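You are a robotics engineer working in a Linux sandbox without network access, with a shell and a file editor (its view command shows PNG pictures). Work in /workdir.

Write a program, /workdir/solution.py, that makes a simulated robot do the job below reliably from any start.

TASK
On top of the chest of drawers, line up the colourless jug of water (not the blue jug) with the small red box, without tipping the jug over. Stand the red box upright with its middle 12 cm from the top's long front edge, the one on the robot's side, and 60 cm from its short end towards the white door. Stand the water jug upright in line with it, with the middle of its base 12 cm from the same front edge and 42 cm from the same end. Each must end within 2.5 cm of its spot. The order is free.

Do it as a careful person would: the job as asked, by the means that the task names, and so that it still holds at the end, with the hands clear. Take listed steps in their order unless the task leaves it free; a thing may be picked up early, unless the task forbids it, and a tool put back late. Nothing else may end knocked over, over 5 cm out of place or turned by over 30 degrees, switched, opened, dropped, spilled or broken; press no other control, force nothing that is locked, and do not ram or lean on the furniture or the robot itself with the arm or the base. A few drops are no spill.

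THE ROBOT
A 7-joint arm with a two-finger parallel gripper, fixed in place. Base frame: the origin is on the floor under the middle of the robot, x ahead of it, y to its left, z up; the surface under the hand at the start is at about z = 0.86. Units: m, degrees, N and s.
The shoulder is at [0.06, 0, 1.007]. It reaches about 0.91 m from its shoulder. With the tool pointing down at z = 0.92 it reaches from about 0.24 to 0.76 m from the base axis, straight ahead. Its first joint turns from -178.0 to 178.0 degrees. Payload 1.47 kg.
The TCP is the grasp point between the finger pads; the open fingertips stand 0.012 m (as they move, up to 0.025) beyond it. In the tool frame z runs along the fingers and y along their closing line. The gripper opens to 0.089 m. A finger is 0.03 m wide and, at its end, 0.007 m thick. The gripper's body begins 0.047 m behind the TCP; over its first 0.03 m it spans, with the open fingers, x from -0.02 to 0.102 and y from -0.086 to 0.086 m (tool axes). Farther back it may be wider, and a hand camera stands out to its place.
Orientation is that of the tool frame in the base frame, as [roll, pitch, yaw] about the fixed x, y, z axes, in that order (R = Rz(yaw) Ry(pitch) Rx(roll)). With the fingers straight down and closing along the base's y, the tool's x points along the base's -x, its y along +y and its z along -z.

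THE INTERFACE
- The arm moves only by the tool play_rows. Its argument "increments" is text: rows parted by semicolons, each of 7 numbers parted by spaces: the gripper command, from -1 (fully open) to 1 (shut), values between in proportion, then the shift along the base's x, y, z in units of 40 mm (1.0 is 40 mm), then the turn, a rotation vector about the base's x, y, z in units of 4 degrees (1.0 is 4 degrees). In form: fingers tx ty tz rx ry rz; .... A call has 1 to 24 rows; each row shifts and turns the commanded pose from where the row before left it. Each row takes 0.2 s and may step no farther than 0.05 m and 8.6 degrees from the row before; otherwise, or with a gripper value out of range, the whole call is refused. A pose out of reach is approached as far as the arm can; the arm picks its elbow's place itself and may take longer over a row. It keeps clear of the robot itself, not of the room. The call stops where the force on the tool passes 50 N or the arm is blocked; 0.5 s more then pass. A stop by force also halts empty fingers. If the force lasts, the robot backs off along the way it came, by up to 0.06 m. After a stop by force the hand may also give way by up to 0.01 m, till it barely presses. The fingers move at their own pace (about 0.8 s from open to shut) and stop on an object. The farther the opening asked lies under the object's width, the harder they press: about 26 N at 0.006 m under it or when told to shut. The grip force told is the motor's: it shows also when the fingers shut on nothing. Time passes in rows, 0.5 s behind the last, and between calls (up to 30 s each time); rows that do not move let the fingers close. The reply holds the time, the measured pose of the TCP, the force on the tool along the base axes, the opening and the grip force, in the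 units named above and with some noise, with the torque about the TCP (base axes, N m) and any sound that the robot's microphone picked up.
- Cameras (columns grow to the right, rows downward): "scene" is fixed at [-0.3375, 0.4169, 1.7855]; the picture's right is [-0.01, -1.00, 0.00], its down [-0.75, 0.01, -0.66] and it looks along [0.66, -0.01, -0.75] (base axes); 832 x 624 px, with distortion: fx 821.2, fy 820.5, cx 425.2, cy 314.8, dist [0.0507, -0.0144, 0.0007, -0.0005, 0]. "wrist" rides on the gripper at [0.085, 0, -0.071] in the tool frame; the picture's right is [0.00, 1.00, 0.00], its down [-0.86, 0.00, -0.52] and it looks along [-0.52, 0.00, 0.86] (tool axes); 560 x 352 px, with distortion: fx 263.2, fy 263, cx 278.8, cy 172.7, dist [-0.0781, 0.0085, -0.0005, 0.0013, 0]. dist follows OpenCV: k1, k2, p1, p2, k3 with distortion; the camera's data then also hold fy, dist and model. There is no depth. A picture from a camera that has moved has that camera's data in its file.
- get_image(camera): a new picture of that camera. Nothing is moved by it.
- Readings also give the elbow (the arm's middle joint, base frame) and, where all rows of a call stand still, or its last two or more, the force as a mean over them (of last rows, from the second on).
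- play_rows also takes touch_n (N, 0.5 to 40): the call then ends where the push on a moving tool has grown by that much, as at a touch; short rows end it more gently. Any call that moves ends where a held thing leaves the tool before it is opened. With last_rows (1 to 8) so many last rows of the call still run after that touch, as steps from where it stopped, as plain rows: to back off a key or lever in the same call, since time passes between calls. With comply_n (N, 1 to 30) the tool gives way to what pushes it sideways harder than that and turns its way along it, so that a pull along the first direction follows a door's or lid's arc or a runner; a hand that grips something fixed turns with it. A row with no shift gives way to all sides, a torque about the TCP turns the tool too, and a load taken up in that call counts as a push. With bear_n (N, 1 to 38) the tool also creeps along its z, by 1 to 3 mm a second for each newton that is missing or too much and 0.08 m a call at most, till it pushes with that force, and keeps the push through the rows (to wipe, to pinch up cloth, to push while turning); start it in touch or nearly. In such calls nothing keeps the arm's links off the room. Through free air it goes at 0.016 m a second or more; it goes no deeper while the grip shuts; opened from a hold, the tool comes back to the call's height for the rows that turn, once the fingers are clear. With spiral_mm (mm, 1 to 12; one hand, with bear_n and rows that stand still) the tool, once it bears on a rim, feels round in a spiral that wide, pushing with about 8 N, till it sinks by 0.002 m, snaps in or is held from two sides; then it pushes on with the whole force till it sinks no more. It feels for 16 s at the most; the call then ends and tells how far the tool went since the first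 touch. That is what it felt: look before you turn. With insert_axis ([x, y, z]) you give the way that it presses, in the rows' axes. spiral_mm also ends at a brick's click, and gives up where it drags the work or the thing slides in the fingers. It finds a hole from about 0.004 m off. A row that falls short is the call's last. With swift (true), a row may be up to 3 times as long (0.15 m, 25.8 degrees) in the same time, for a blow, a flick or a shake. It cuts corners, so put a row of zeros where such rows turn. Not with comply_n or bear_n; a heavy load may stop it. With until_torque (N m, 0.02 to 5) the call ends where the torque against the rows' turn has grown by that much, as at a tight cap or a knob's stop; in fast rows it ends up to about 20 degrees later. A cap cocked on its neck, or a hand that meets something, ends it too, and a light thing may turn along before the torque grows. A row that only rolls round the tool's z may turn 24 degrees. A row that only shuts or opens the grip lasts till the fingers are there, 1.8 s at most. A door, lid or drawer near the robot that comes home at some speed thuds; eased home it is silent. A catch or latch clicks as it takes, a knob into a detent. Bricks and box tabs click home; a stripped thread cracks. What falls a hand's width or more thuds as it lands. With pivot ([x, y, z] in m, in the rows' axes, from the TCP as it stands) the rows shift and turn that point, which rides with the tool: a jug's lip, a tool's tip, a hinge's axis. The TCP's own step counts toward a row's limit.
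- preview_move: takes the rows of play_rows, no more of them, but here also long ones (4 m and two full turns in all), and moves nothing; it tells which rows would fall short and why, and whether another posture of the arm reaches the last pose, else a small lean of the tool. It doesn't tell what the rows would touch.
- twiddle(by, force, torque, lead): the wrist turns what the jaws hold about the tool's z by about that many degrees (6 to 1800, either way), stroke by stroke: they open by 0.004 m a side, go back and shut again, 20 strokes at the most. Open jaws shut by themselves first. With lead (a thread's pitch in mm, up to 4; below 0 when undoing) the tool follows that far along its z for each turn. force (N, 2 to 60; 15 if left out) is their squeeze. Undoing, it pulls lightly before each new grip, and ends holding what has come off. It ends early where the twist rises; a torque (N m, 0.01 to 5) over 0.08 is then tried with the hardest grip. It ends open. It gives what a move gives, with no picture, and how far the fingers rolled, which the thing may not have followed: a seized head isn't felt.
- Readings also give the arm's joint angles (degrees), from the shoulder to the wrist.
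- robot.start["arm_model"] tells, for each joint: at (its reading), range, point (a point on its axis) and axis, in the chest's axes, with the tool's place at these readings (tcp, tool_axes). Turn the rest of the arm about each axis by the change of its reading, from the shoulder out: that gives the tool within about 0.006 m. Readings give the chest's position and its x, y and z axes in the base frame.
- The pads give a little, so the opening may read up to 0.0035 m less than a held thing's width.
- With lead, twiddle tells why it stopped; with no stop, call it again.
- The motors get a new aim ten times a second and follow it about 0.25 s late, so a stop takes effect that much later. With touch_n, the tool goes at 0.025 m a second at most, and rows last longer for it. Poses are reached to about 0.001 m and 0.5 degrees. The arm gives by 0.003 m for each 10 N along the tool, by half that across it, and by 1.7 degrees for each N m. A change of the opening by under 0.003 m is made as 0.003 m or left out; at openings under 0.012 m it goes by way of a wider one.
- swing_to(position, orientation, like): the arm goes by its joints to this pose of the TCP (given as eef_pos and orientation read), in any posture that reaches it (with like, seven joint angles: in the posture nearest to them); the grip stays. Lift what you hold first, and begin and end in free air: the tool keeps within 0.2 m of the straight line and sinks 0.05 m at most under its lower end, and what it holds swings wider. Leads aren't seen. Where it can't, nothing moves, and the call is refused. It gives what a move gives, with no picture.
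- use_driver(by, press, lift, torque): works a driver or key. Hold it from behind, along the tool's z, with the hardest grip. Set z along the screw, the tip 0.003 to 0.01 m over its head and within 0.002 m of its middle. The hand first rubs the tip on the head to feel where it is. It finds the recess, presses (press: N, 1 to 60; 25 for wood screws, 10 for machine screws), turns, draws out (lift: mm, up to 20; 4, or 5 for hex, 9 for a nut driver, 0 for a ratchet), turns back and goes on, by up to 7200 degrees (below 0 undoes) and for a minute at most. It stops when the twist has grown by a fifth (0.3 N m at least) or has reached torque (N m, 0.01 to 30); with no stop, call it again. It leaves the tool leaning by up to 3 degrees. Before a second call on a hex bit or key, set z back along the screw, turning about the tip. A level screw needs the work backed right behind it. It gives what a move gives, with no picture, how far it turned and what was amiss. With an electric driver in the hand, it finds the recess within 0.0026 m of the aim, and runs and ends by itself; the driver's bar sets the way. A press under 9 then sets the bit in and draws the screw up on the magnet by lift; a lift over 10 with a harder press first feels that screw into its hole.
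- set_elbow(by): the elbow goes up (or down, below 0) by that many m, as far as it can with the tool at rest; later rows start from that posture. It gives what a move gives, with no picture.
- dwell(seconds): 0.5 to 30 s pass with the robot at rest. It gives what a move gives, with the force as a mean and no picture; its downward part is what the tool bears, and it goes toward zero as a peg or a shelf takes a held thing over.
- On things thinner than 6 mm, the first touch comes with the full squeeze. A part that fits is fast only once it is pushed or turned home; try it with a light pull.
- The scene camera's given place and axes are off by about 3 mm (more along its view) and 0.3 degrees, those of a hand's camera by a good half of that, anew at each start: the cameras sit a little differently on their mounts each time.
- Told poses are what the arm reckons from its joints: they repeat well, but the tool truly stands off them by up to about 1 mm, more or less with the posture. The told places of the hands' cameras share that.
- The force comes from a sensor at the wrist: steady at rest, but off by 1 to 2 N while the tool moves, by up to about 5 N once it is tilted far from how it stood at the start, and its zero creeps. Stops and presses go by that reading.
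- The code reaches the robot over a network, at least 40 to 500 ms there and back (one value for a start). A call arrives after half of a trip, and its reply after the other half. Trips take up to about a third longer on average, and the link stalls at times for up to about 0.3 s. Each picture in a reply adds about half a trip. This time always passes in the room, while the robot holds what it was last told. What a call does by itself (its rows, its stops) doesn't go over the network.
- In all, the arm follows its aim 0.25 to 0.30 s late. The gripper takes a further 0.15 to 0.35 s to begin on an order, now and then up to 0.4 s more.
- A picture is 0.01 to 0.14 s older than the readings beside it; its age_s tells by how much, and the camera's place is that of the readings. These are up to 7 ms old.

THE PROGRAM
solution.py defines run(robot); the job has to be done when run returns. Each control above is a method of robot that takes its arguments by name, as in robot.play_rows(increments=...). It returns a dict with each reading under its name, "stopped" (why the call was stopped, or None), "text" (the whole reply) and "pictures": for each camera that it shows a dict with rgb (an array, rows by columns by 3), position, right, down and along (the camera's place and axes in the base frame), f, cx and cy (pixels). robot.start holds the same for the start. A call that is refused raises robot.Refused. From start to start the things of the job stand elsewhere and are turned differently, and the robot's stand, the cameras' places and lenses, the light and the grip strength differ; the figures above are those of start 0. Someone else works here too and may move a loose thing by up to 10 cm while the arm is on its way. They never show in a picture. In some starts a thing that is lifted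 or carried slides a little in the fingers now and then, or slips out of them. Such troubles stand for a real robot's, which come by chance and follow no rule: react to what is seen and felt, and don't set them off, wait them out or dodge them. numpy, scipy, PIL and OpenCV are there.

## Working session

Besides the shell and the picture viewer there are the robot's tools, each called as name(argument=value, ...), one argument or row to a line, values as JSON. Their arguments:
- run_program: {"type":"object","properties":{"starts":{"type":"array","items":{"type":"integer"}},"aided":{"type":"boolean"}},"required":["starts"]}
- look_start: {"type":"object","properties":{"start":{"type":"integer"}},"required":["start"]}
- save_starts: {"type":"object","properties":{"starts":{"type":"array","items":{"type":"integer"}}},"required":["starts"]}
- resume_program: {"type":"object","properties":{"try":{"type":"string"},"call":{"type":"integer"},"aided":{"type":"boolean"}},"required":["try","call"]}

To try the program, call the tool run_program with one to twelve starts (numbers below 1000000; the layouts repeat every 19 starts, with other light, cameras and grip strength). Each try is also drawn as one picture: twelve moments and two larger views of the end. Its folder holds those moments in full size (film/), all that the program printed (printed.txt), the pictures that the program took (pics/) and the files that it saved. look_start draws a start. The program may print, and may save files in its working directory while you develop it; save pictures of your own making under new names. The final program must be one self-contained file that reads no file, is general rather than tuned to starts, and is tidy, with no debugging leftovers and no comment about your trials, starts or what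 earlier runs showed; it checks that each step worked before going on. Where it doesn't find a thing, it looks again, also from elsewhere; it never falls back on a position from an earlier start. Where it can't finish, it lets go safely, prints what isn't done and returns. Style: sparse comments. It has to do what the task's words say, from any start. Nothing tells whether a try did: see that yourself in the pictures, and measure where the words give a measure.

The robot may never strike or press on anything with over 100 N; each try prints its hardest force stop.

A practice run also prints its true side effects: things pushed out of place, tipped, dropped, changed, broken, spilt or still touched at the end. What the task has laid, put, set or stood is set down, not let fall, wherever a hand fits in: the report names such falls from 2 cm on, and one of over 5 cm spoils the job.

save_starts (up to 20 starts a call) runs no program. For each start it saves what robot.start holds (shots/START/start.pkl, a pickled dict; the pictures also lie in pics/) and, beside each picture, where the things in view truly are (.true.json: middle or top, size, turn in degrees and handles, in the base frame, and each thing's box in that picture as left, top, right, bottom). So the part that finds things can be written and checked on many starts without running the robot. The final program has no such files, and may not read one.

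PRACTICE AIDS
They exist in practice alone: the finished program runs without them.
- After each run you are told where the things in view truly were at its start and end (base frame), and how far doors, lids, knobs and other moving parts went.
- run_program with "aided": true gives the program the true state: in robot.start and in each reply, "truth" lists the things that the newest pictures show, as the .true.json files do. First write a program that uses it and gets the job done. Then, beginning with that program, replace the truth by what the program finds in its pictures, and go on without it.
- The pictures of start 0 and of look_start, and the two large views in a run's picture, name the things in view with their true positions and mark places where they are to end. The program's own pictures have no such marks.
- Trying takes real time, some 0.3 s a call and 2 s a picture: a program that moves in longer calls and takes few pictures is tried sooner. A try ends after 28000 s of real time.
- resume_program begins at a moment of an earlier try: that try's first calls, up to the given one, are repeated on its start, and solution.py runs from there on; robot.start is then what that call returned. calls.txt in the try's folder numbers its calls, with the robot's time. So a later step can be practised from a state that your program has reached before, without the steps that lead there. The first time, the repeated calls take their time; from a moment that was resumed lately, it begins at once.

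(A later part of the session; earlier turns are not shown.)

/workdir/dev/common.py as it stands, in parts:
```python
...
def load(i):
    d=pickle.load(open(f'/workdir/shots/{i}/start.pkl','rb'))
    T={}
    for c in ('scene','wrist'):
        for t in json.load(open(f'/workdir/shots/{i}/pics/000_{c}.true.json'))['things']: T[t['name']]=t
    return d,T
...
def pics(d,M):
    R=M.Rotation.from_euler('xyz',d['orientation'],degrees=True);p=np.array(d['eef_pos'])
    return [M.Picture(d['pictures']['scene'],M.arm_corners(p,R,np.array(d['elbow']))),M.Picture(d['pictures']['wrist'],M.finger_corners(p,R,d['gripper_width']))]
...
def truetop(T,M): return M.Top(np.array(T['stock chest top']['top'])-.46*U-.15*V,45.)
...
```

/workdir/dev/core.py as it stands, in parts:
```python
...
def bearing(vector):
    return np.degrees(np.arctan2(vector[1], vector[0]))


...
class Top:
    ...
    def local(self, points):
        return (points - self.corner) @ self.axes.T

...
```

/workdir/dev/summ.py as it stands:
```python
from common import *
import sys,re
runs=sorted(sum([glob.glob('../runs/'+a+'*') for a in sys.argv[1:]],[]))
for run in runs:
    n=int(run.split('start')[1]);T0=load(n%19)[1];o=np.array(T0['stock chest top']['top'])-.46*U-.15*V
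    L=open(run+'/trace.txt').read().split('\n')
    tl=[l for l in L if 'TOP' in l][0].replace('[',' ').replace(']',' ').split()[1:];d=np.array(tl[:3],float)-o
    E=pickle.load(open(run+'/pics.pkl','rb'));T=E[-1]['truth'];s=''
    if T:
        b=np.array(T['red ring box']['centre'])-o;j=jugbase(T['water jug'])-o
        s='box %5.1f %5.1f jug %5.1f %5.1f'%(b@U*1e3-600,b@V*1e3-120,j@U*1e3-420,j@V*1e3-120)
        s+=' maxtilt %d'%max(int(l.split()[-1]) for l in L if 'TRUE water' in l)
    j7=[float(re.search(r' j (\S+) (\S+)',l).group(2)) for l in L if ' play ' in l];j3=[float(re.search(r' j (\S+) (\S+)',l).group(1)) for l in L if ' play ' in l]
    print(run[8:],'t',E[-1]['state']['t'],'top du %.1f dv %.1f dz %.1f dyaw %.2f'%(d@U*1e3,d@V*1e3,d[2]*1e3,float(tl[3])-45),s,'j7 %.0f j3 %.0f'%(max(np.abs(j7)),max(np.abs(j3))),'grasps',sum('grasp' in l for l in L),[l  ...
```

run_program(
  starts=[1,2,3,4,5,6,7,8],
  aided=true,
)

```text
start 1: the program ran to its end; ended at 87 s after 54 calls; force stops 0; side effects: none; picture: runs/009_start1/film.png
truly, at the start (base frame, m): red ring box middle [0.146, 0.513, 0.873], turned -154.0 degrees; stock chest top top [0.297, 0.368, 0.86], turned 45.0 degrees; water jug middle [0.46, 0.14, 0.928], turned -55.0 degrees; jug of bath detergent middle [0.662, 0.195, 0.928], turned -45.0 degrees; wire drawer middle [0.502, 0.159, 0.78], slid to 0.0 (shut 0.0, open 0.26)
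truly, at the end (base frame, m): red ring box middle [0.169, 0.446, 0.873], turned -154.0 degrees; stock chest top top [0.297, 0.368, 0.86], turned 45.0 degrees; water jug middle [0.311, 0.302, 0.928], turned -55.0 degrees; red ring box lid middle [0.169, 0.446, 0.89], turned to 0.0 degrees (shut 0.0, open 100.0)
truly, parts that move: wire drawer slides from 0 (shut) to 260 (open) mm: 0 at the start, 0 to 0 on the way, 0 at the end; red ring box lid turns from 0 (shut) to 100 (open) degrees: -0 at the start, -0 to 0.1 on the way, 0 at the end
Done: the red box stands 0.4 cm from its spot.
Done: the water jug stands 0.1 cm from its spot.

start 2: the program ran to its end; ended at 86 s after 53 calls; force stops 0; side effects: none; picture: runs/009_start2/film.png
truly, at the start (base frame, m): red ring box middle [0.143, 0.567, 0.873], turned 0.0 degrees; stock chest top top [0.332, 0.403, 0.86], turned 45.0 degrees; water jug middle [0.51, 0.333, 0.928], turned -55.0 degrees; wire drawer middle [0.538, 0.194, 0.78], slid to 0.0 (shut 0.0, open 0.26); signets drawer middle [0.331, 0.401, 0.78], slid to 0.0 (shut 0.0, open 0.26)
truly, at the end (base frame, m): red ring box middle [0.208, 0.48, 0.873], turned 0.0 degrees; stock chest top top [0.332, 0.403, 0.86], turned 45.0 degrees; water jug middle [0.349, 0.336, 0.928], turned -57.0 degrees; red ring box lid middle [0.208, 0.48, 0.89], turned to -0.0 degrees (shut 0.0, open 100.0); signets drawer middle [0.331, 0.401, 0.78], slid to 0.0 (shut 0.0, open 0.26); finished drawer middle [0.124, 0.608, 0.78], slid to 0.0 (shut 0.0, open 0.26)
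truly, parts that move: wire drawer slides from 0 (shut) to 260 (open) mm: 0 at the start, 0 to 0 on the way, 0 at the end; signets drawer slides from 0 (shut) to 260 (open) mm: 0 at the start, 0 to 0 on the way, 0 at the end; red ring box lid turns from 0 (shut) to 100 (open) degrees: -0 at the start, -0 to -0 on the way, -0 at the end; sheet drawer slides from 0 (shut) to 260 (open) mm: 0 at the start, 0 to 0 on the way, 0 at the end; scrap drawer slides from 0 (shut) to 260 (open) mm: 0 at the start, 0 to 0 on the way, 0 at the end; stones drawer slides from 0 (shut) to 260 (open) mm: 0 at the start, 0 to 0 on the way, 0 at the end; orders drawer slides from 0 (shut) to 260 (open) mm: 0 at the start, 0 to 0 on the way, 0 at the end; tools drawer slides from 0 (shut) to 260 (open) mm: 0 at the start, 0 to 0 on the way, 0 at the end
Done: the red box stands 0.1 cm from its spot.
Done: the water jug stands 0.1 cm from its spot.

start 3: the program ran to its end; ended at 94 s after 51 calls; force stops 0; side effects: none; picture: runs/009_start3/film.png
truly, at the start (base frame, m): red ring box middle [0.151, 0.546, 0.873], turned -15.0 degrees; stock chest top top [0.332, 0.403, 0.86], turned 45.0 degrees; water jug middle [0.475, 0.273, 0.928], turned -55.0 degrees; red ring box lid middle [0.151, 0.546, 0.89], turned to -0.0 degrees (shut 0.0, open 100.0); finished drawer middle [0.124, 0.608, 0.78], slid to 0.0 (shut 0.0, open 0.26)
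truly, at the end (base frame, m): red ring box middle [0.207, 0.479, 0.873], turned -15.0 degrees; stock chest top top [0.332, 0.403, 0.86], turned 45.0 degrees; water jug middle [0.347, 0.335, 0.928], turned -53.0 degrees; red ring box lid middle [0.207, 0.48, 0.89], turned to -0.0 degrees (shut 0.0, open 100.0); signets drawer middle [0.331, 0.401, 0.78], slid to 0.0 (shut 0.0, open 0.26); finished drawer middle [0.124, 0.608, 0.78], slid to 0.0 (shut 0.0, open 0.26)
truly, parts that move: red ring box lid turns from 0 (shut) to 100 (open) degrees: -0 at the start, -0 to -0 on the way, -0 at the end; finished drawer slides from 0 (shut) to 260 (open) mm: 0 at the start, 0 to 0 on the way, 0 at the end; wire drawer slides from 0 (shut) to 260 (open) mm: 0 at the start, 0 to 0 on the way, 0 at the end; signets drawer slides from 0 (shut) to 260 (open) mm: 0 at the start, 0 to 0 on the way, 0 at the end; sheet drawer slides from 0 (shut) to 260 (open) mm: 0 at the start, 0 to 0 on the way, 0 at the end; stones drawer slides from 0 (shut) to 260 (open) mm: 0 at the start, 0 to 0 on the way, 0 at the end; scrap drawer slides from 0 (shut) to 260 (open) mm: 0 at the start, 0 to 0 on the way, 0 at the end; orders drawer slides from 0 (shut) to 260 (open) mm: 0 at the start, 0 to 0 on the way, 0 at the end
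Done: the red box stands 0.2 cm from its spot.
Done: the water jug stands 0.2 cm from its spot.

start 4: the program ran to its end; ended at 78 s after 56 calls; force stops 0; side effects: none; picture: runs/009_start4/film.png
truly, at the start (base frame, m): red ring box middle [0.081, 0.529, 0.873], turned 53.0 degrees; stock chest top top [0.297, 0.368, 0.86], turned 45.0 degrees; water jug middle [0.526, 0.123, 0.928], turned -55.0 degrees; signets drawer middle [0.295, 0.366, 0.78], slid to 0.0 (shut 0.0, open 0.26); red ring box lid middle [0.081, 0.529, 0.89], turned to -0.0 degrees (shut 0.0, open 100.0)
truly, at the end (base frame, m): red ring box middle [0.173, 0.445, 0.873], turned 53.0 degrees; stock chest top top [0.297, 0.368, 0.86], turned 45.0 degrees; water jug middle [0.312, 0.302, 0.928], turned -54.0 degrees; red ring box lid middle [0.173, 0.445, 0.89], turned to -0.0 degrees (shut 0.0, open 100.0); signets drawer middle [0.295, 0.366, 0.78], slid to 0.0 (shut 0.0, open 0.26); finished drawer middle [0.088, 0.573, 0.78], slid to 0.0 (shut 0.0, open 0.26)
truly, parts that move: signets drawer slides from 0 (shut) to 260 (open) mm: 0 at the start, 0 to 0 on the way, 0 at the end; red ring box lid turns from 0 (shut) to 100 (open) degrees: -0 at the start, -0 to -0 on the way, -0 at the end; wire drawer slides from 0 (shut) to 260 (open) mm: 0 at the start, 0 to 0 on the way, 0 at the end; finished drawer slides from 0 (shut) to 260 (open) mm: 0 at the start, 0 to 0 on the way, 0 at the end; sheet drawer slides from 0 (shut) to 260 (open) mm: 0 at the start, 0 to 0 on the way, 0 at the end; scrap drawer slides from 0 (shut) to 260 (open) mm: 0 at the start, 0 to 0 on the way, 0 at the end; stones drawer slides from 0 (shut) to 260 (open) mm: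 0 at the start, 0 to 0 on the way, 0 at the end; orders drawer slides from 0 (shut) to 260 (open) mm: 0 at the start, 0 to 0 on the way, 0 at the end
Done: the red box stands 0.1 cm from its spot.
Done: the water jug stands 0.1 cm from its spot.

start 5: the program ran to its end; ended at 76 s after 56 calls; force stops 0; side effects: none; picture: runs/009_start5/film.png
truly, at the start (base frame, m): red ring box middle [0.061, 0.553, 0.873], turned 90.0 degrees; stock chest top top [0.262, 0.403, 0.86], turned 45.0 degrees; water jug middle [0.5, 0.216, 0.928], turned -55.0 degrees; jug of bath detergent middle [0.664, 0.268, 0.928], turned -45.0 degrees; wire drawer middle [0.467, 0.194, 0.78], slid to 0.0 (shut 0.0, open 0.26); signets drawer middle [0.26, 0.401, 0.78], slid to 0.0 (shut 0.0, open 0.26); tools drawer middle [0.467, 0.194, 0.683], slid to 0.0 (shut 0.0, open 0.26)
truly, at the end (base frame, m): red ring box middle [0.137, 0.481, 0.873], turned 89.0 degrees; stock chest top top [0.262, 0.403, 0.86], turned 45.0 degrees; water jug middle [0.277, 0.337, 0.928], turned -55.0 degrees; red ring box lid middle [0.137, 0.481, 0.89], turned to -0.0 degrees (shut 0.0, open 100.0); signets drawer middle [0.26, 0.401, 0.78], slid to 0.0 (shut 0.0, open 0.26); finished drawer middle [0.053, 0.608, 0.78], slid to 0.0 (shut 0.0, open 0.26)
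truly, parts that move: wire drawer slides from 0 (shut) to 260 (open) mm: 0 at the start, 0 to 0 on the way, 0 at the end; signets drawer slides from 0 (shut) to 260 (open) mm: 0 at the start, 0 to 0 on the way, 0 at the end; tools drawer slides from 0 (shut) to 260 (open) mm: 0 at the start, 0 to 0 on the way, 0 at the end; red ring box lid turns from 0 (shut) to 100 (open) degrees: -0 at the start, -0 to -0 on the way, -0 at the end; finished drawer slides from 0 (shut) to 260 (open) mm: 0 at the start, 0 to 0 on the way, 0 at the end; sheet drawer slides from 0 (shut) to 260 (open) mm: 0 at the start, 0 to 0 on the way, 0 at the end; stones drawer slides from 0 (shut) to 260 (open) mm: 0 at the start, 0 to 0 on the way, 0 at the end; scrap drawer slides from 0 (shut) to 260 (open) mm: 0 at the start, 0 to 0 on the way, 0 at the end
Done: the red box stands 0.3 cm from its spot.
Done: the water jug stands 0.2 cm from its spot.

start 6: the program ran to its end; ended at 101 s after 52 calls; force stops 0; side effects: none; picture: runs/009_start6/film.png
truly, at the start (base frame, m): red ring box middle [0.159, 0.511, 0.873], turned 146.0 degrees; stock chest top top [0.332, 0.332, 0.86], turned 45.0 degrees; water jug middle [0.413, 0.244, 0.928], turned -55.0 degrees; red ring box lid middle [0.159, 0.511, 0.89], turned to -0.0 degrees (shut 0.0, open 100.0)
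truly, at the end (base frame, m): red ring box middle [0.207, 0.41, 0.873], turned 144.0 degrees; stock chest top top [0.332, 0.332, 0.86], turned 45.0 degrees; water jug middle [0.348, 0.265, 0.928], turned -56.0 degrees; red ring box lid middle [0.208, 0.41, 0.89], turned to -0.0 degrees (shut 0.0, open 100.0)
truly, parts that move: red ring box lid turns from 0 (shut) to 100 (open) degrees: -0 at the start, -0 to 0.1 on the way, -0 at the end
Done: the red box stands 0.2 cm from its spot.
Done: the water jug stands 0.0 cm from its spot.

start 7: the program ran to its end; ended at 73 s after 53 calls; force stops 0; side effects: none; picture: runs/009_start7/film.png
truly, at the start (base frame, m): red ring box middle [0.189, 0.631, 0.873], turned -39.0 degrees; stock chest top top [0.332, 0.474, 0.86], turned 45.0 degrees; water jug middle [0.416, 0.493, 0.928], turned -55.0 degrees; jug of bath detergent middle [0.694, 0.297, 0.928], turned -45.0 degrees; wire drawer middle [0.538, 0.265, 0.78], slid to 0.0 (shut 0.0, open 0.26)
truly, at the end (base frame, m): red ring box middle [0.205, 0.551, 0.873], turned -39.0 degrees; stock chest top top [0.332, 0.474, 0.86], turned 45.0 degrees; water jug middle [0.344, 0.405, 0.928], turned -56.0 degrees; red ring box lid middle [0.205, 0.551, 0.89], turned to 0.0 degrees (shut 0.0, open 100.0); signets drawer middle [0.331, 0.472, 0.78], slid to 0.0 (shut 0.0, open 0.26); finished drawer middle [0.124, 0.679, 0.78], slid to 0.0 (shut 0.0, open 0.26)
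truly, parts that move: wire drawer slides from 0 (shut) to 260 (open) mm: 0 at the start, 0 to 0 on the way, 0 at the end; red ring box lid turns from 0 (shut) to 100 (open) degrees: -0 at the start, -0 to 0.1 on the way, 0 at the end; signets drawer slides from 0 (shut) to 260 (open) mm: 0 at the start, 0 to 0 on the way, 0 at the end; finished drawer slides from 0 (shut) to 260 (open) mm: 0 at the start, 0 to 0 on the way, 0 at the end; sheet drawer slides from 0 (shut) to 260 (open) mm: 0 at the start, 0 to 0 on the way, 0 at the end; stones drawer slides from 0 (shut) to 260 (open) mm: 0 at the start, 0 to 0 on the way, 0 at the end; scrap drawer slides from 0 (shut) to 260 (open) mm: 0 at the start, 0 to 0 on the way, 0 at the end; orders drawer slides from 0 (shut) to 260 (open) mm: 0 at the start, 0 to 0 on the way, 0 at the end
Done: the red box stands 0.3 cm from its spot.
Done: the water jug stands 0.3 cm from its spot.

start 8: the program ran to its end; ended at 84 s after 54 calls; force stops 0; side effects: none; picture: runs/009_start8/film.png
truly, at the start (base frame, m): red ring box middle [0.161, 0.548, 0.873], turned -109.0 degrees; stock chest top top [0.332, 0.403, 0.86], turned 45.0 degrees; water jug middle [0.504, 0.138, 0.928], turned -55.0 degrees; wire drawer middle [0.538, 0.194, 0.78], slid to 0.0 (shut 0.0, open 0.26); jug of bath detergent middle [0.704, 0.237, 0.928], turned -45.0 degrees; signets drawer middle [0.331, 0.401, 0.78], slid to 0.0 (shut 0.0, open 0.26)
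truly, at the end (base frame, m): red ring box middle [0.21, 0.483, 0.873], turned -108.0 degrees; stock chest top top [0.332, 0.403, 0.86], turned 45.0 degrees; water jug middle [0.348, 0.337, 0.928], turned -53.0 degrees; red ring box lid middle [0.21, 0.483, 0.89], turned to 0.0 degrees (shut 0.0, open 100.0); signets drawer middle [0.331, 0.401, 0.78], slid to 0.0 (shut 0.0, open 0.26); finished drawer middle [0.124, 0.608, 0.78], slid to 0.0 (shut 0.0, open 0.26)
truly, parts that move: wire drawer slides from 0 (shut) to 260 (open) mm: 0 at the start, 0 to 0 on the way, 0 at the end; signets drawer slides from 0 (shut) to 260 (open) mm: 0 at the start, 0 to 0 on the way, 0 at the end; red ring box lid turns from 0 (shut) to 100 (open) degrees: -0 at the start, -0 to -0 on the way, 0 at the end; finished drawer slides from 0 (shut) to 260 (open) mm: 0 at the start, 0 to 0 on the way, 0 at the end; sheet drawer slides from 0 (shut) to 260 (open) mm: 0 at the start, 0 to 0 on the way, 0 at the end; stones drawer slides from 0 (shut) to 260 (open) mm: 0 at the start, 0 to 0 on the way, 0 at the end; scrap drawer slides from 0 (shut) to 260 (open) mm: 0 at the start, 0 to 0 on the way, 0 at the end; orders drawer slides from 0 (shut) to 260 (open) mm: 0 at the start, 0 to 0 on the way, 0 at the end
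Moving the red box: the red box has slid in the fingers.
Done: the red box stands 0.3 cm from its spot.
Done: the water jug stands 0.2 cm from its spot.
```

```bash
cd /workdir/dev; python3 summ.py 009; grep -h inhand ../runs/009_start[1367]/trace.txt | cut -c1-50 | paste - - - - - - | sed 's/inhand//g; s/  */ /g'; grep -A24 'grasp red' ../runs/009_start8/trace.txt | cut -c1-170 | tail -n +8
```

```text
009_start1 t 86.8 top du 4.0 dv -6.5 dz -1.0 dyaw -0.09 box   5.7  -5.4 jug   4.6  -3.0 maxtilt 0 j7 136 j3 90 grasps 2 []
009_start2 t 85.6 top du 0.8 dv -3.3 dz -2.7 dyaw -0.17 box   2.1  -3.2 jug   1.6  -0.9 maxtilt 0 j7 120 j3 38 grasps 2 []
009_start3 t 93.5 top du 1.4 dv -4.1 dz -0.3 dyaw -0.07 box   2.1  -4.6 jug   2.6  -4.5 maxtilt 1 j7 123 j3 45 grasps 2 []
009_start4 t 77.4 top du 2.3 dv -5.6 dz -0.4 dyaw -0.05 box   2.1  -3.2 jug   4.0  -2.7 maxtilt 0 j7 119 j3 32 grasps 2 []
009_start5 t 75.9 top du 2.9 dv -4.4 dz 3.0 dyaw -0.18 box   3.5  -3.2 jug   3.9  -2.3 maxtilt 0 j7 116 j3 40 grasps 2 []
009_start6 t 99.7 top du 1.9 dv -3.9 dz -1.6 dyaw -0.06 box   3.5  -3.2 jug   2.4  -2.0 maxtilt 0 j7 133 j3 64 grasps 3 []
009_start7 t 72.6 top du 2.5 dv -6.6 dz -1.6 dyaw -0.06 box   4.2  -5.4 jug   3.8  -6.2 maxtilt 1 j7 106 j3 30 grasps 2 []
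009_start8 t 83.2 top du 1.0 dv -2.5 dz -2.2 dyaw -0.00 box   2.8   0.3 jug   3.3  -2.4 maxtilt 1 j7 125 j3 73 grasps 2 ['Moving the red box: the red box has slid in the fingers.']
 red box [ 0.0001 0.001 -0.0286] exp [-	 red box [ 0.0015 -0.0006 -0.0298] exp [ 	 red box [ 0.0015 -0.0007 -0.03 ] exp [ 	 red box [ 0.0012 -0.0005 -0.0302] exp [ 	 water jug [ 0.0344 0.0344 -0.1161] exp 	 water jug [ 0.0321 0.0322 -0.1162] exp 
 water jug [ 0.0325 0.0321 -0.1157] exp 	 water jug [ 0.0335 0.0321 -0.1182] exp 	 water jug [ 0.0323 0.032 -0.116 ] exp 	 water jug [ 0.0337 0.0321 -0.118 ] exp 	 red box [ 0.0005 0.0003 -0.0281] exp [ 	 red box [ 0.001 -0.0004 -0.0289] exp [ 
 red box [ 0.0009 -0. -0.0288] exp [ 	 red box [ 0.0011 -0.0003 -0.0289] exp [ 	 water jug [ 0.0324 0.0336 -0.1161] exp 	 water jug [ 0.0339 0.0326 -0.1165] exp 	 water jug [ 0.0364 0.0333 -0.1184] exp 	 water jug [ 0.0359 0.0333 -0.1179] exp 
 water jug [ 0.0376 0.0328 -0.1238] exp 	 red box [-0.0001 0.0006 -0.0283] exp [-	 red box [-0.0002 -0.0002 -0.0291] exp [-	 red box [-0.0005 0.0002 -0.0293] exp [-	 red box [-0.0005 0.0004 -0.029 ] exp [-	 water jug [ 0.0329 0.0341 -0.1164] exp 
 water jug [ 0.033 0.0325 -0.1166] exp 	 water jug [ 0.0333 0.0327 -0.118 ] exp 	 water jug [ 0.0339 0.0324 -0.116 ] exp 	 red box [ 0.0003 -0.0002 -0.0282] exp [-	 red box [ 0.0007 -0.0015 -0.029 ] exp [ 	 red box [ 0.0005 -0.0011 -0.0289] exp [ 
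 red box [ 0.0004 -0.0011 -0.0289] exp [ 	 water jug [ 0.0331 0.0341 -0.1154] exp 	 water jug [ 0.0329 0.032 -0.1157] exp 	 water jug [ 0.0341 0.0326 -0.1169] exp 	 water jug [ 0.035 0.0332 -0.1206] exp 	 water jug [ 0.0349 0.0332 -0.1205] exp 
14 get_image wrist
   inhand red box [-0.0003 -0.0009 -0.0297] exp [ 0.0001 -0.0003 -0.028 ] 
   route 1
15 play 23.7 [0.1608, 0.5485, 0.886] [180.0, -0.1, 71.6] F [0.3, 0.2, -0.2] T [-0.04, 0.04, 0.0] w 0.0887 0.1 j -46.3 -7.8  
16 play 25.6 [0.1609, 0.5485, 0.8861] [-179.9, -0.1, 71.6] F [0.4, 0.3, -0.2] T [-0.05, 0.06, 0.0] w 0.0497 13.7 j -46.2 -7.8  
      TRUE red ring box [0.161, 0.548, 0.873] -108.0 0
17 get_image wrist
   inhand red box [-0.0002 -0.0016 -0.0304] exp [-0.0003 -0.0009 -0.0297] 
18 play 27.8 [0.1604, 0.5482, 0.9007] [-179.9, -0.1, 71.6] F [0.0, -0.1, -0.5] T [0.01, 0.0, 0.0] w 0.0497 13.7 j -46.7 -7.0  
      TRUE red ring box [0.16, 0.548, 0.888] -108.0 0
19 get_image wrist
   inhand red box [-0.0001 -0.0014 -0.0307] exp [-0.0002 -0.0016 -0.0304] 
20 play 31.0 [0.2095, 0.4812, 0.9018] [-179.9, -0.2, 71.6] F [0.2, 0.2, 0.5] T [-0.06, 0.03, 0.01] w 0.0497 14.6 j -53.2 -10.5  
      TRUE red ring box [0.21, 0.483, 0.873] -108.0 0
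21 get_image wrist
   inhand red box [ 0.0009  0.0012 -0.0458] exp [-0.0001 -0.0014 -0.0307] 
22 play 32.7 [0.2095, 0.4813, 0.9018] [-179.9, -0.2, 71.6] F [0.0, 0.2, 0.4] T [-0.05, -0.01, 0.0] w 0.0497 15.1 j -53.1 -10.5 stopped in row 3: the force on the tool cha
23 play 34.6 [0.2094, 0.4813, 0.9018] [-179.9, -0.2, 71.6] F [0.0, 0.3, 0.1] T [-0.05, 0.01, 0.0] w 0.0887 0.1 j -53.1 -10.5  
```

```bash
cd /workdir/dev; python3 - <<'E'
from common import *
for r in ('009_start1','009_start8','009_start7'):
    print(r)
    for e in pickle.load(open(f'../runs/{r}/pics.pkl','rb'))[1::2]:
        s=e['state'];print(e['n'],s['t'],s['eef_pos'],s['joint angles'],s['elbow'])
E
grep play ../runs/009_start1/trace.txt | head -8 | cut -c1-170
```

```text
009_start1
0 0.0 [0.457, 0.0729, 1.1492] [99.1, -38.3, -57.3, 97.7, -32.3, 103.1, -139.7] [0.129, -0.15, 1.255]
4 5.8 [0.3471, 0.3188, 1.1897] [116.1, -13.2, -62.5, 86.1, -2.0, 98.6, -81.3] [0.1211, -0.0178, 1.298]
8 11.7 [0.1427, 0.5124, 1.0587] [126.5, 11.8, -51.6, 92.4, 9.9, 80.3, -61.0] [0.0391, 0.0981, 1.287]
14 22.5 [0.1468, 0.5102, 0.8871] [119.5, 18.6, -42.4, 112.6, 15.2, 54.6, -136.2] [0.027, 0.1311, 1.272]
19 28.7 [0.1465, 0.5104, 0.9028] [119.6, 17.1, -42.6, 111.5, 13.7, 56.7, -135.1] [0.0301, 0.1241, 1.2761]
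26 43.4 [0.4449, 0.1567, 1.0948] [91.9, -24.8, -55.3, 107.7, -20.4, 87.5, -94.6] [0.1058, -0.0941, 1.2849]
33 54.4 [0.4115, 0.1216, 0.9754] [81.1, -38.5, -52.6, 135.9, -31.5, 69.3, -88.7] [0.0771, -0.1618, 1.256]
38 60.5 [0.4116, 0.1214, 0.9901] [81.5, -39.8, -51.6, 134.2, -31.4, 71.8, -88.5] [0.0769, -0.1669, 1.2531]
44 68.7 [0.3129, 0.2314, 0.9922] [86.8, -37.0, -36.3, 139.7, -23.8, 69.4, -70.7] [0.083, -0.1439, 1.2659]
54 86.8 [0.2001, 0.4159, 1.1597] [98.4, -5.6, -24.9, 90.7, -2.5, 94.3, -61.8] [0.0791, 0.022, 1.303]
009_start8
0 0.0 [0.3817, 0.0879, 1.0959] [74.3, -40.4, -39.2, 120.6, -24.2, 92.6, -138.7] [0.0489, -0.162, 1.2562]
4 5.8 [0.374, 0.3475, 1.1901] [89.7, 4.4, -50.6, 77.0, 13.6, 100.7, -93.3] [0.101, 0.0551, 1.2969]
8 11.5 [0.1603, 0.5494, 1.0578] [111.9, 20.4, -41.1, 80.9, 13.3, 83.8, -63.9] [0.04, 0.1418, 1.2679]
14 21.9 [0.1608, 0.5485, 0.8857] [119.0, 28.8, -46.2, 102.2, 23.9, 59.2, -7.8] [0.009, 0.169, 1.246]
19 27.8 [0.1604, 0.5482, 0.9007] [119.3, 27.4, -46.7, 101.3, 22.6, 61.0, -7.0] [0.0121, 0.164, 1.251]
26 41.2 [0.4914, 0.1545, 1.0935] [118.3, -37.5, -71.5, 98.0, -35.3, 94.6, -86.9] [0.1821, -0.1221, 1.25]
33 51.7 [0.4577, 0.1201, 0.9741] [102.2, -50.0, -67.4, 126.1, -45.7, 78.7, -82.1] [0.1521, -0.197, 1.2109]
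38 57.5 [0.458, 0.1202, 0.9893] [101.9, -49.5, -65.8, 124.4, -44.3, 80.3, -82.7] [0.1502, -0.1939, 1.2141]
44 65.6 [0.3538, 0.2532, 0.992] [111.5, -42.0, -57.0, 130.9, -36.2, 74.4, -64.1] [0.1649, -0.146, 1.2439]
54 83.2 [0.2371, 0.4521, 1.1576] [131.7, 11.7, -72.9, 80.0, 11.1, 96.2, -74.8] [0.0479, 0.0888, 1.291]
009_start7
0 0.0 [0.4663, 0.2597, 1.1622] [18.4, 4.4, 15.2, 79.6, -1.2, 96.1, -146.6] [0.125, 0.0359, 1.295]
4 5.3 [0.3743, 0.4165, 1.1904] [33.0, 15.6, 20.4, 61.7, 4.3, 102.1, -81.5] [0.1561, 0.084, 1.2759]
8 10.6 [0.1853, 0.6205, 1.0584] [67.7, 39.2, 22.4, 48.3, -13.9, 94.7, -50.4] [0.1259, 0.2139, 1.2029]
16 20.9 [0.1883, 0.6307, 0.8865] [62.8, 40.4, 23.1, 75.9, -16.4, 66.6, -53.9] [0.1451, 0.2111, 1.199]
21 26.7 [0.1881, 0.6302, 0.9018] [62.8, 39.6, 23.4, 74.7, -16.1, 68.6, -54.2] [0.1439, 0.209, 1.202]
28 39.5 [0.4018, 0.5073, 1.0929] [45.7, 34.4, 19.6, 49.8, -10.8, 97.3, -74.1] [0.191, 0.1601, 1.221]
35 49.1 [0.3697, 0.474, 0.9751] [38.6, 16.4, 21.1, 96.9, -7.2, 64.3, -73.2] [0.1491, 0.0961, 1.274]
40 54.2 [0.3695, 0.4734, 0.9899] [38.7, 16.3, 21.2, 94.4, -7.1, 67.5, -73.2] [0.1489, 0.0959, 1.2749]
46 60.7 [0.2986, 0.3886, 0.9954] [36.4, -6.6, 21.5, 119.7, 1.9, 63.1, -77.8] [0.061, 0.0239, 1.3039]
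1 play 2.8 [0.5162, 0.1483, 1.1401] [179.9, -0.1, 134.9] F [0.0, 0.7, -0.2] T [-0.1, 0.01, 0.0] w 0.0887 0.1 j -90.2 -103.7  
3 play 5.8 [0.3471, 0.3188, 1.1897] [-179.9, -9.8, 135.0] F [0.7, 0.0, 0.6] T [-0.02, 0.07, 0.02] w 0.0887 0.0 j -62.5 -81.3  
5 play 8.8 [0.1768, 0.4885, 1.1806] [179.8, -19.8, 135.2] F [0.4, 0.0, 1.0] T [-0.05, 0.02, 0.02] w 0.0887 0.1 j -51.6 -67.1  
7 play 11.7 [0.1427, 0.5124, 1.0587] [-179.8, -0.5, 134.7] F [0.3, -0.3, 0.8] T [0.06, 0.05, 0.0] w 0.0887 0.0 j -51.6 -61.0  
9 play 15.5 [0.1442, 0.5124, 1.0586] [-179.8, 0.2, -154.2] F [0.3, 0.3, 0.4] T [-0.04, 0.05, 0.0] w 0.0887 0.1 j -43.1 -130.2  
10 play 17.3 [0.1439, 0.5117, 0.9467] [179.8, 0.0, -154.4] F [0.2, -0.1, 0.4] T [0.02, 0.03, 0.0] w 0.0887 0.0 j -43.0 -132.5  
12 play 19.1 [0.1469, 0.5108, 0.939] [179.8, 0.0, -154.4] F [0.4, -0.1, 0.5] T [0.02, 0.06, 0.0] w 0.0887 0.0 j -42.7 -133.0  
13 play 22.5 [0.1468, 0.5102, 0.8871] [-179.8, 0.0, -154.2] F [0.0, 0.0, 0.5] T [0.01, 0.0, 0.0] w 0.0887 0.1 j -42.4 -136.2  
```

View /workdir/runs/009_start1/film.png

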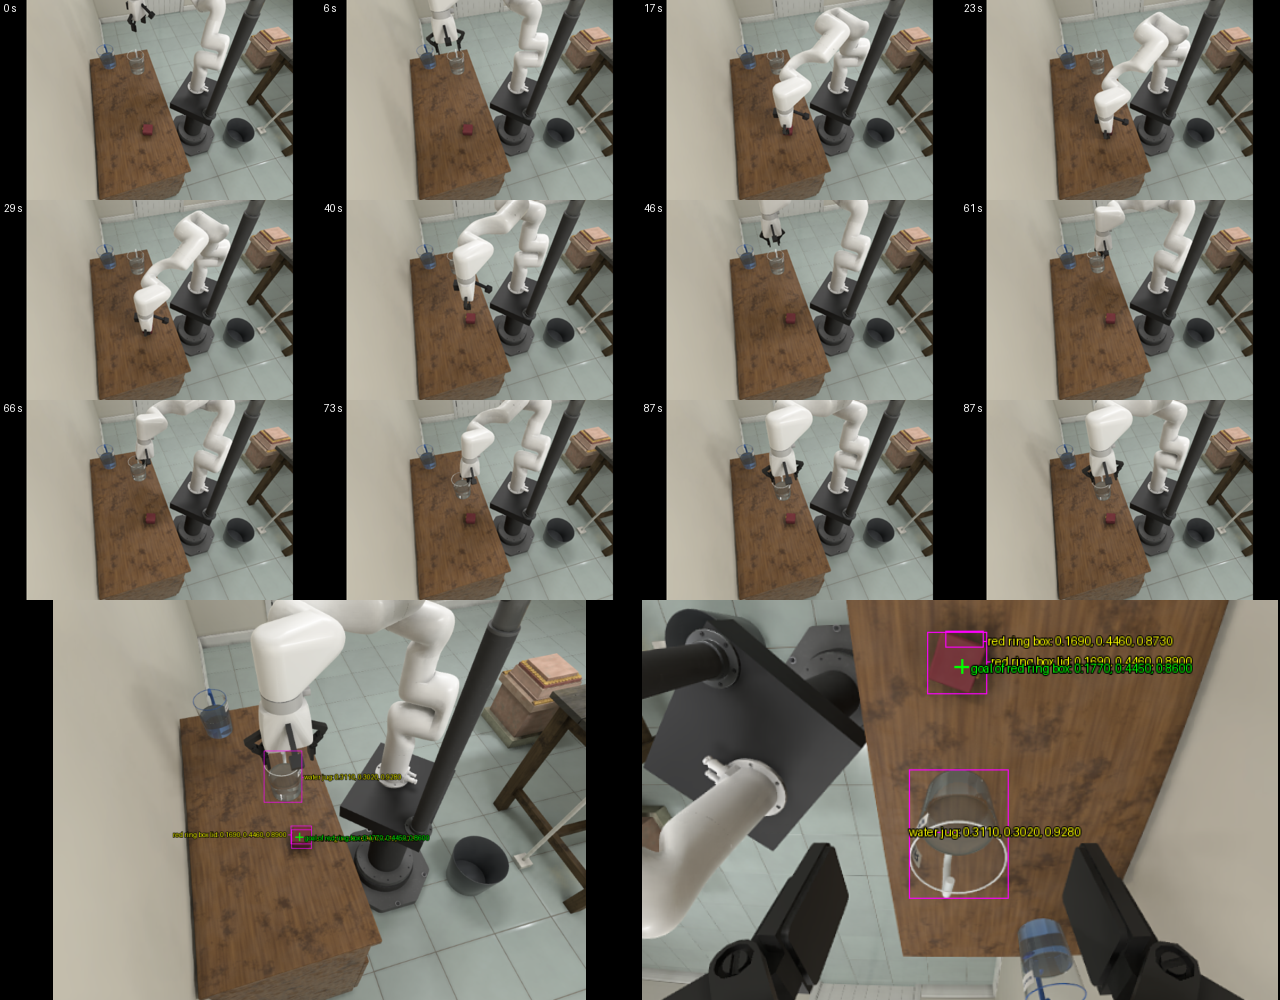

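```bash
cd /workdir/dev; python3 - <<'E'
from common import *
import core as M
J=[]
for i in ids:
    d,T=load(i);t=truetop(T,M);p=np.array(d['eef_pos'])
    J.append([*d['joint angles'],*d['elbow'],*t.local(p),M.bearing(p-M.SHOULDER)-180-d['joint angles'][6],*np.abs(d['orientation'])])
J=np.array(J);np.set_printoptions(precision=2);print(J.min(0));print(J.max(0))
E
```

```text
[ -81.9   -57.2   -57.5    79.6   -32.3    81.4  -149.4     0.     -0.17    1.2     0.14   -0.19    0.22 -316.79  179.5     0.    179.7 ]
[108.5    8.5   45.3  125.1   38.7  107.   139.9    0.13   0.23   1.31   0.8    0.21   0.33   2.91 180.     0.2  180.  ]
```

run_program(
  starts=[9,11,12,13,14,16,17,18],
  aided=true,
)

```text
start 9: the program ran to its end; ended at 71 s after 48 calls; force stops 0; side effects: none; picture: runs/010_start9/film.png
truly, at the start (base frame, m): red ring box middle [0.156, 0.607, 0.873], turned -13.0 degrees; stock chest top top [0.332, 0.474, 0.86], turned 45.0 degrees; water jug middle [0.425, 0.454, 0.928], turned -55.0 degrees; wire drawer middle [0.538, 0.265, 0.78], slid to 0.0 (shut 0.0, open 0.26); jug of bath detergent middle [0.721, 0.325, 0.928], turned -45.0 degrees; signets drawer middle [0.331, 0.472, 0.78], slid to 0.0 (shut 0.0, open 0.26)
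truly, at the end (base frame, m): red ring box middle [0.208, 0.554, 0.873], turned -13.0 degrees; stock chest top top [0.332, 0.474, 0.86], turned 45.0 degrees; water jug middle [0.347, 0.409, 0.928], turned -52.0 degrees; red ring box lid middle [0.208, 0.554, 0.89], turned to 0.0 degrees (shut 0.0, open 100.0); signets drawer middle [0.331, 0.472, 0.78], slid to 0.0 (shut 0.0, open 0.26); finished drawer middle [0.124, 0.679, 0.78], slid to 0.0 (shut 0.0, open 0.26)
truly, parts that move: wire drawer slides from 0 (shut) to 260 (open) mm: 0 at the start, 0 to 0 on the way, 0 at the end; signets drawer slides from 0 (shut) to 260 (open) mm: 0 at the start, 0 to 0 on the way, 0 at the end; red ring box lid turns from 0 (shut) to 100 (open) degrees: -0 at the start, -0 to -0 on the way, 0 at the end; finished drawer slides from 0 (shut) to 260 (open) mm: 0 at the start, 0 to 0 on the way, 0 at the end; sheet drawer slides from 0 (shut) to 260 (open) mm: 0 at the start, 0 to 0 on the way, 0 at the end; stones drawer slides from 0 (shut) to 260 (open) mm: 0 at the start, 0 to 0 on the way, 0 at the end; orders drawer slides from 0 (shut) to 260 (open) mm: 0 at the start, 0 to 0 on the way, 0 at the end; tools drawer slides from 0 (shut) to 260 (open) mm: 0 at the start, 0 to 0 on the way, 0 at the end
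Done: the red box stands 0.3 cm from its spot.
Done: the water jug stands 0.2 cm from its spot.

start 11: the program ran to its end; ended at 85 s after 53 calls; force stops 0; side effects: none; picture: runs/010_start11/film.png
truly, at the start (base frame, m): red ring box middle [0.096, 0.586, 0.873], turned -125.0 degrees; stock chest top top [0.297, 0.438, 0.86], turned 45.0 degrees; water jug middle [0.415, 0.247, 0.928], turned -55.0 degrees; red ring box lid middle [0.096, 0.586, 0.89], turned to -0.0 degrees (shut 0.0, open 100.0); signets drawer middle [0.295, 0.437, 0.78], slid to 0.0 (shut 0.0, open 0.26)
truly, at the end (base frame, m): red ring box middle [0.171, 0.514, 0.873], turned -125.0 degrees; stock chest top top [0.297, 0.438, 0.86], turned 45.0 degrees; water jug middle [0.314, 0.371, 0.928], turned -53.0 degrees; red ring box lid middle [0.171, 0.514, 0.89], turned to -0.0 degrees (shut 0.0, open 100.0); signets drawer middle [0.295, 0.437, 0.78], slid to 0.0 (shut 0.0, open 0.26); finished drawer middle [0.088, 0.644, 0.78], slid to 0.0 (shut 0.0, open 0.26)
truly, parts that move: red ring box lid turns from 0 (shut) to 100 (open) degrees: -0 at the start, -0 to -0 on the way, -0 at the end; signets drawer slides from 0 (shut) to 260 (open) mm: 0 at the start, 0 to 0 on the way, 0 at the end; wire drawer slides from 0 (shut) to 260 (open) mm: 0 at the start, 0 to 0 on the way, 0 at the end; sheet drawer slides from 0 (shut) to 260 (open) mm: 0 at the start, 0 to 0 on the way, 0 at the end; stones drawer slides from 0 (shut) to 260 (open) mm: 0 at the start, 0 to 0 on the way, 0 at the end; scrap drawer slides from 0 (shut) to 260 (open) mm: 0 at the start, 0 to 0 on the way, 0 at the end; orders drawer slides from 0 (shut) to 260 (open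) mm: 0 at the start, 0 to 0 on the way, 0 at the end; tools drawer slides from 0 (shut) to 260 (open) mm: 0 at the start, 0 to 0 on the way, 0 at the end
Done: the red box stands 0.2 cm from its spot.
Done: the water jug stands 0.0 cm from its spot.

start 12: the program ran to its end; ended at 71 s after 51 calls; force stops 0; side effects: none; picture: runs/010_start12/film.png
truly, at the start (base frame, m): red ring box middle [0.116, 0.516, 0.873], turned -33.0 degrees; stock chest top top [0.297, 0.368, 0.86], turned 45.0 degrees; water jug middle [0.4, 0.17, 0.928], turned -55.0 degrees; red ring box lid middle [0.116, 0.516, 0.89], turned to -0.0 degrees (shut 0.0, open 100.0); finished drawer middle [0.088, 0.573, 0.78], slid to 0.0 (shut 0.0, open 0.26)
truly, at the end (base frame, m): red ring box middle [0.173, 0.446, 0.873], turned -33.0 degrees; stock chest top top [0.297, 0.368, 0.86], turned 45.0 degrees; water jug middle [0.313, 0.303, 0.928], turned -56.0 degrees; red ring box lid middle [0.173, 0.446, 0.89], turned to 0.0 degrees (shut 0.0, open 100.0)
truly, parts that move: red ring box lid turns from 0 (shut) to 100 (open) degrees: -0 at the start, -0 to -0 on the way, 0 at the end; finished drawer slides from 0 (shut) to 260 (open) mm: 0 at the start, 0 to 0 on the way, 0 at the end; wire drawer slides from 0 (shut) to 260 (open) mm: 0 at the start, 0 to 0 on the way, 0 at the end
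Done: the red box stands 0.2 cm from its spot.
Done: the water jug stands 0.2 cm from its spot.

start 13: the program ran to its end; ended at 167 s after 106 calls; force stops 0; side effects: none; picture: runs/010_start13/film.png
truly, at the start (base frame, m): red ring box middle [0.151, 0.576, 0.873], turned 69.0 degrees; stock chest top top [0.332, 0.403, 0.86], turned 45.0 degrees; water jug middle [0.568, 0.167, 0.928], turned -55.0 degrees; red ring box lid middle [0.151, 0.576, 0.89], turned to -0.0 degrees (shut 0.0, open 100.0); signets drawer middle [0.331, 0.401, 0.78], slid to 0.0 (shut 0.0, open 0.26)
truly, at the end (base frame, m): red ring box middle [0.205, 0.477, 0.873], turned 68.0 degrees; stock chest top top [0.332, 0.403, 0.86], turned 45.0 degrees; water jug middle [0.346, 0.336, 0.928], turned -50.0 degrees; red ring box lid middle [0.205, 0.477, 0.89], turned to 0.0 degrees (shut 0.0, open 100.0); signets drawer middle [0.331, 0.401, 0.78], slid to 0.0 (shut 0.0, open 0.26); finished drawer middle [0.124, 0.608, 0.78], slid to 0.0 (shut 0.0, open 0.26)
truly, parts that move: red ring box lid turns from 0 (shut) to 100 (open) degrees: -0 at the start, -0 to 0.1 on the way, 0 at the end; signets drawer slides from 0 (shut) to 260 (open) mm: 0 at the start, 0 to 0 on the way, 0 at the end; wire drawer slides from 0 (shut) to 260 (open) mm: 0 at the start, 0 to 0 on the way, 0 at the end; finished drawer slides from 0 (shut) to 260 (open) mm: 0 at the start, 0 to 0 on the way, 0 at the end; sheet drawer slides from 0 (shut) to 260 (open) mm: 0 at the start, 0 to 0 on the way, 0 at the end; scrap drawer slides from 0 (shut) to 260 (open) mm: 0 at the start, 0 to 0 on the way, 0 at the end; stones drawer slides from 0 (shut) to 260 (open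) mm: 0 at the start, 0 to 0 on the way, 0 at the end; orders drawer slides from 0 (shut) to 260 (open) mm: 0 at the start, 0 to 0 on the way, 0 at the end
Moving the red box: the red box has slid in the fingers.
Moving the water jug: the water jug has slid in the fingers.
Moving the red box: the red box is not between the fingers.
Done: the red box stands 0.4 cm from its spot.
Done: the water jug stands 0.3 cm from its spot.

start 14: the program ran to its end; ended at 114 s after 83 calls; force stops 0; side effects: none; picture: runs/010_start14/film.png
truly, at the start (base frame, m): red ring box middle [0.097, 0.595, 0.873], turned 172.0 degrees; stock chest top top [0.297, 0.438, 0.86], turned 45.0 degrees; water jug middle [0.445, 0.465, 0.928], turned -55.0 degrees; signets drawer middle [0.295, 0.437, 0.78], slid to 0.0 (shut 0.0, open 0.26); red ring box lid middle [0.097, 0.595, 0.89], turned to -0.0 degrees (shut 0.0, open 100.0); wire drawer middle [0.502, 0.23, 0.78], slid to 0.0 (shut 0.0, open 0.26); jug of bath detergent middle [0.698, 0.302, 0.928], turned -45.0 degrees
truly, at the end (base frame, m): red ring box middle [0.172, 0.516, 0.873], turned 169.0 degrees; stock chest top top [0.297, 0.438, 0.86], turned 45.0 degrees; water jug middle [0.312, 0.372, 0.928], turned -55.0 degrees; red ring box lid middle [0.172, 0.516, 0.89], turned to 0.0 degrees (shut 0.0, open 100.0); signets drawer middle [0.295, 0.437, 0.78], slid to 0.0 (shut 0.0, open 0.26); finished drawer middle [0.088, 0.644, 0.78], slid to 0.0 (shut 0.0, open 0.26)
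truly, parts that move: signets drawer slides from 0 (shut) to 260 (open) mm: 0 at the start, 0 to 0 on the way, 0 at the end; red ring box lid turns from 0 (shut) to 100 (open) degrees: -0 at the start, -0 to 0.1 on the way, 0 at the end; wire drawer slides from 0 (shut) to 260 (open) mm: 0 at the start, 0 to 0 on the way, 0 at the end; finished drawer slides from 0 (shut) to 260 (open) mm: 0 at the start, 0 to 0 on the way, 0 at the end; stones drawer slides from 0 (shut) to 260 (open) mm: 0 at the start, 0 to 0 on the way, 0 at the end; orders drawer slides from 0 (shut) to 260 (open) mm: 0 at the start, 0 to 0 on the way, 0 at the end
Moving the red box: the red box has slid in the fingers.
Moving the red box: stopped in row 12: the force on the tool changed by as much as was asked; the commanded pose now lies on the row's line, as far along as the tool got.
Done: the red box stands 0.2 cm from its spot.
Done: the water jug stands 0.0 cm from its spot.

start 16: the program ran to its end; ended at 81 s after 57 calls; force stops 0; side effects: none; picture: runs/010_start16/film.png
truly, at the start (base frame, m): red ring box middle [0.159, 0.611, 0.873], turned -141.0 degrees; stock chest top top [0.332, 0.474, 0.86], turned 45.0 degrees; water jug middle [0.511, 0.286, 0.928], turned -55.0 degrees
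truly, at the end (base frame, m): red ring box middle [0.209, 0.553, 0.873], turned -141.0 degrees; stock chest top top [0.332, 0.474, 0.86], turned 45.0 degrees; water jug middle [0.351, 0.407, 0.928], turned -52.0 degrees; red ring box lid middle [0.21, 0.554, 0.89], turned to -0.0 degrees (shut 0.0, open 100.0)
truly, parts that move: wire drawer slides from 0 (shut) to 260 (open) mm: 0 at the start, 0 to 0 on the way, 0 at the end; red ring box lid turns from 0 (shut) to 100 (open) degrees: -0 at the start, -0 to -0 on the way, -0 at the end
Done: the red box stands 0.3 cm from its spot.
Done: the water jug stands 0.2 cm from its spot.

start 17: the program ran to its end; ended at 99 s after 59 calls; force stops 0; side effects: none; picture: runs/010_start17/film.png
truly, at the start (base frame, m): red ring box middle [0.096, 0.523, 0.873], turned 162.0 degrees; stock chest top top [0.297, 0.368, 0.86], turned 45.0 degrees; water jug middle [0.582, 0.09, 0.928], turned -55.0 degrees; jug of bath detergent middle [0.704, 0.201, 0.928], turned -45.0 degrees; wire drawer middle [0.502, 0.159, 0.78], slid to 0.0 (shut 0.0, open 0.26); signets drawer middle [0.295, 0.366, 0.78], slid to 0.0 (shut 0.0, open 0.26)
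truly, at the end (base frame, m): red ring box middle [0.171, 0.446, 0.873], turned 161.0 degrees; stock chest top top [0.297, 0.368, 0.86], turned 45.0 degrees; water jug middle [0.311, 0.301, 0.928], turned -56.0 degrees; red ring box lid middle [0.171, 0.446, 0.89], turned to 0.0 degrees (shut 0.0, open 100.0); signets drawer middle [0.295, 0.366, 0.78], slid to 0.0 (shut 0.0, open 0.26); finished drawer middle [0.088, 0.573, 0.78], slid to 0.0 (shut 0.0, open 0.26)
truly, parts that move: wire drawer slides from 0 (shut) to 260 (open) mm: 0 at the start, 0 to 0 on the way, 0 at the end; signets drawer slides from 0 (shut) to 260 (open) mm: 0 at the start, 0 to 0 on the way, 0 at the end; red ring box lid turns from 0 (shut) to 100 (open) degrees: -0 at the start, -0 to -0 on the way, 0 at the end; finished drawer slides from 0 (shut) to 260 (open) mm: 0 at the start, 0 to 0 on the way, 0 at the end; sheet drawer slides from 0 (shut) to 260 (open) mm: 0 at the start, 0 to 0 on the way, 0 at the end; scrap drawer slides from 0 (shut) to 260 (open) mm: 0 at the start, 0 to 0 on the way, 0 at the end; stones drawer slides from 0 (shut) to 260 (open) mm: 0 at the start, 0 to 0 on the way, 0 at the end; orders drawer slides from 0 (shut) to 260 (open) mm: 0 at the start, 0 to 0 on the way, 0 at the end
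Done: the red box stands 0.3 cm from its spot.
Done: the water jug stands 0.1 cm from its spot.

start 18: the program ran to its end; ended at 81 s after 53 calls; force stops 0; side effects: none; picture: runs/010_start18/film.png
truly, at the start (base frame, m): red ring box middle [0.204, 0.543, 0.873], turned 56.0 degrees; stock chest top top [0.368, 0.368, 0.86], turned 45.0 degrees; water jug middle [0.48, 0.178, 0.928], turned -55.0 degrees; red ring box lid middle [0.204, 0.543, 0.89], turned to -0.0 degrees (shut 0.0, open 100.0); signets drawer middle [0.366, 0.366, 0.78], slid to 0.0 (shut 0.0, open 0.26); stones drawer middle [0.366, 0.366, 0.683], slid to 0.0 (shut 0.0, open 0.26); finished drawer middle [0.159, 0.573, 0.78], slid to 0.0 (shut 0.0, open 0.26); jug of bath detergent middle [0.734, 0.196, 0.928], turned -45.0 degrees; wire drawer middle [0.573, 0.159, 0.78], slid to 0.0 (shut 0.0, open 0.26)
truly, at the end (base frame, m): red ring box middle [0.245, 0.448, 0.873], turned 56.0 degrees; stock chest top top [0.368, 0.368, 0.86], turned 45.0 degrees; water jug middle [0.383, 0.302, 0.928], turned -52.0 degrees; red ring box lid middle [0.245, 0.448, 0.89], turned to -0.0 degrees (shut 0.0, open 100.0); signets drawer middle [0.366, 0.366, 0.78], slid to 0.0 (shut 0.0, open 0.26); finished drawer middle [0.159, 0.573, 0.78], slid to 0.0 (shut 0.0, open 0.26)
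truly, parts that move: red ring box lid turns from 0 (shut) to 100 (open) degrees: -0 at the start, -0 to -0 on the way, -0 at the end; signets drawer slides from 0 (shut) to 260 (open) mm: 0 at the start, 0 to 0 on the way, 0 at the end; stones drawer slides from 0 (shut) to 260 (open) mm: 0 at the start, 0 to 0 on the way, 0 at the end; finished drawer slides from 0 (shut) to 260 (open) mm: 0 at the start, 0 to 0 on the way, 0 at the end; wire drawer slides from 0 (shut) to 260 (open) mm: 0 at the start, 0 to 0 on the way, 0 at the end; sheet drawer slides from 0 (shut) to 260 (open) mm: 0 at the start, 0 to 0 on the way, 0 at the end; scrap drawer slides from 0 (shut) to 260 (open) mm: 0 at the start, 0 to 0 on the way, 0 at the end; orders drawer slides from 0 (shut) to 260 (open) mm: 0 at the start, 0 to 0 on the way, 0 at the end
Moving the red box: the red box has slid in the fingers.
Done: the red box stands 0.3 cm from its spot.
Done: the water jug stands 0.0 cm from its spot.
```

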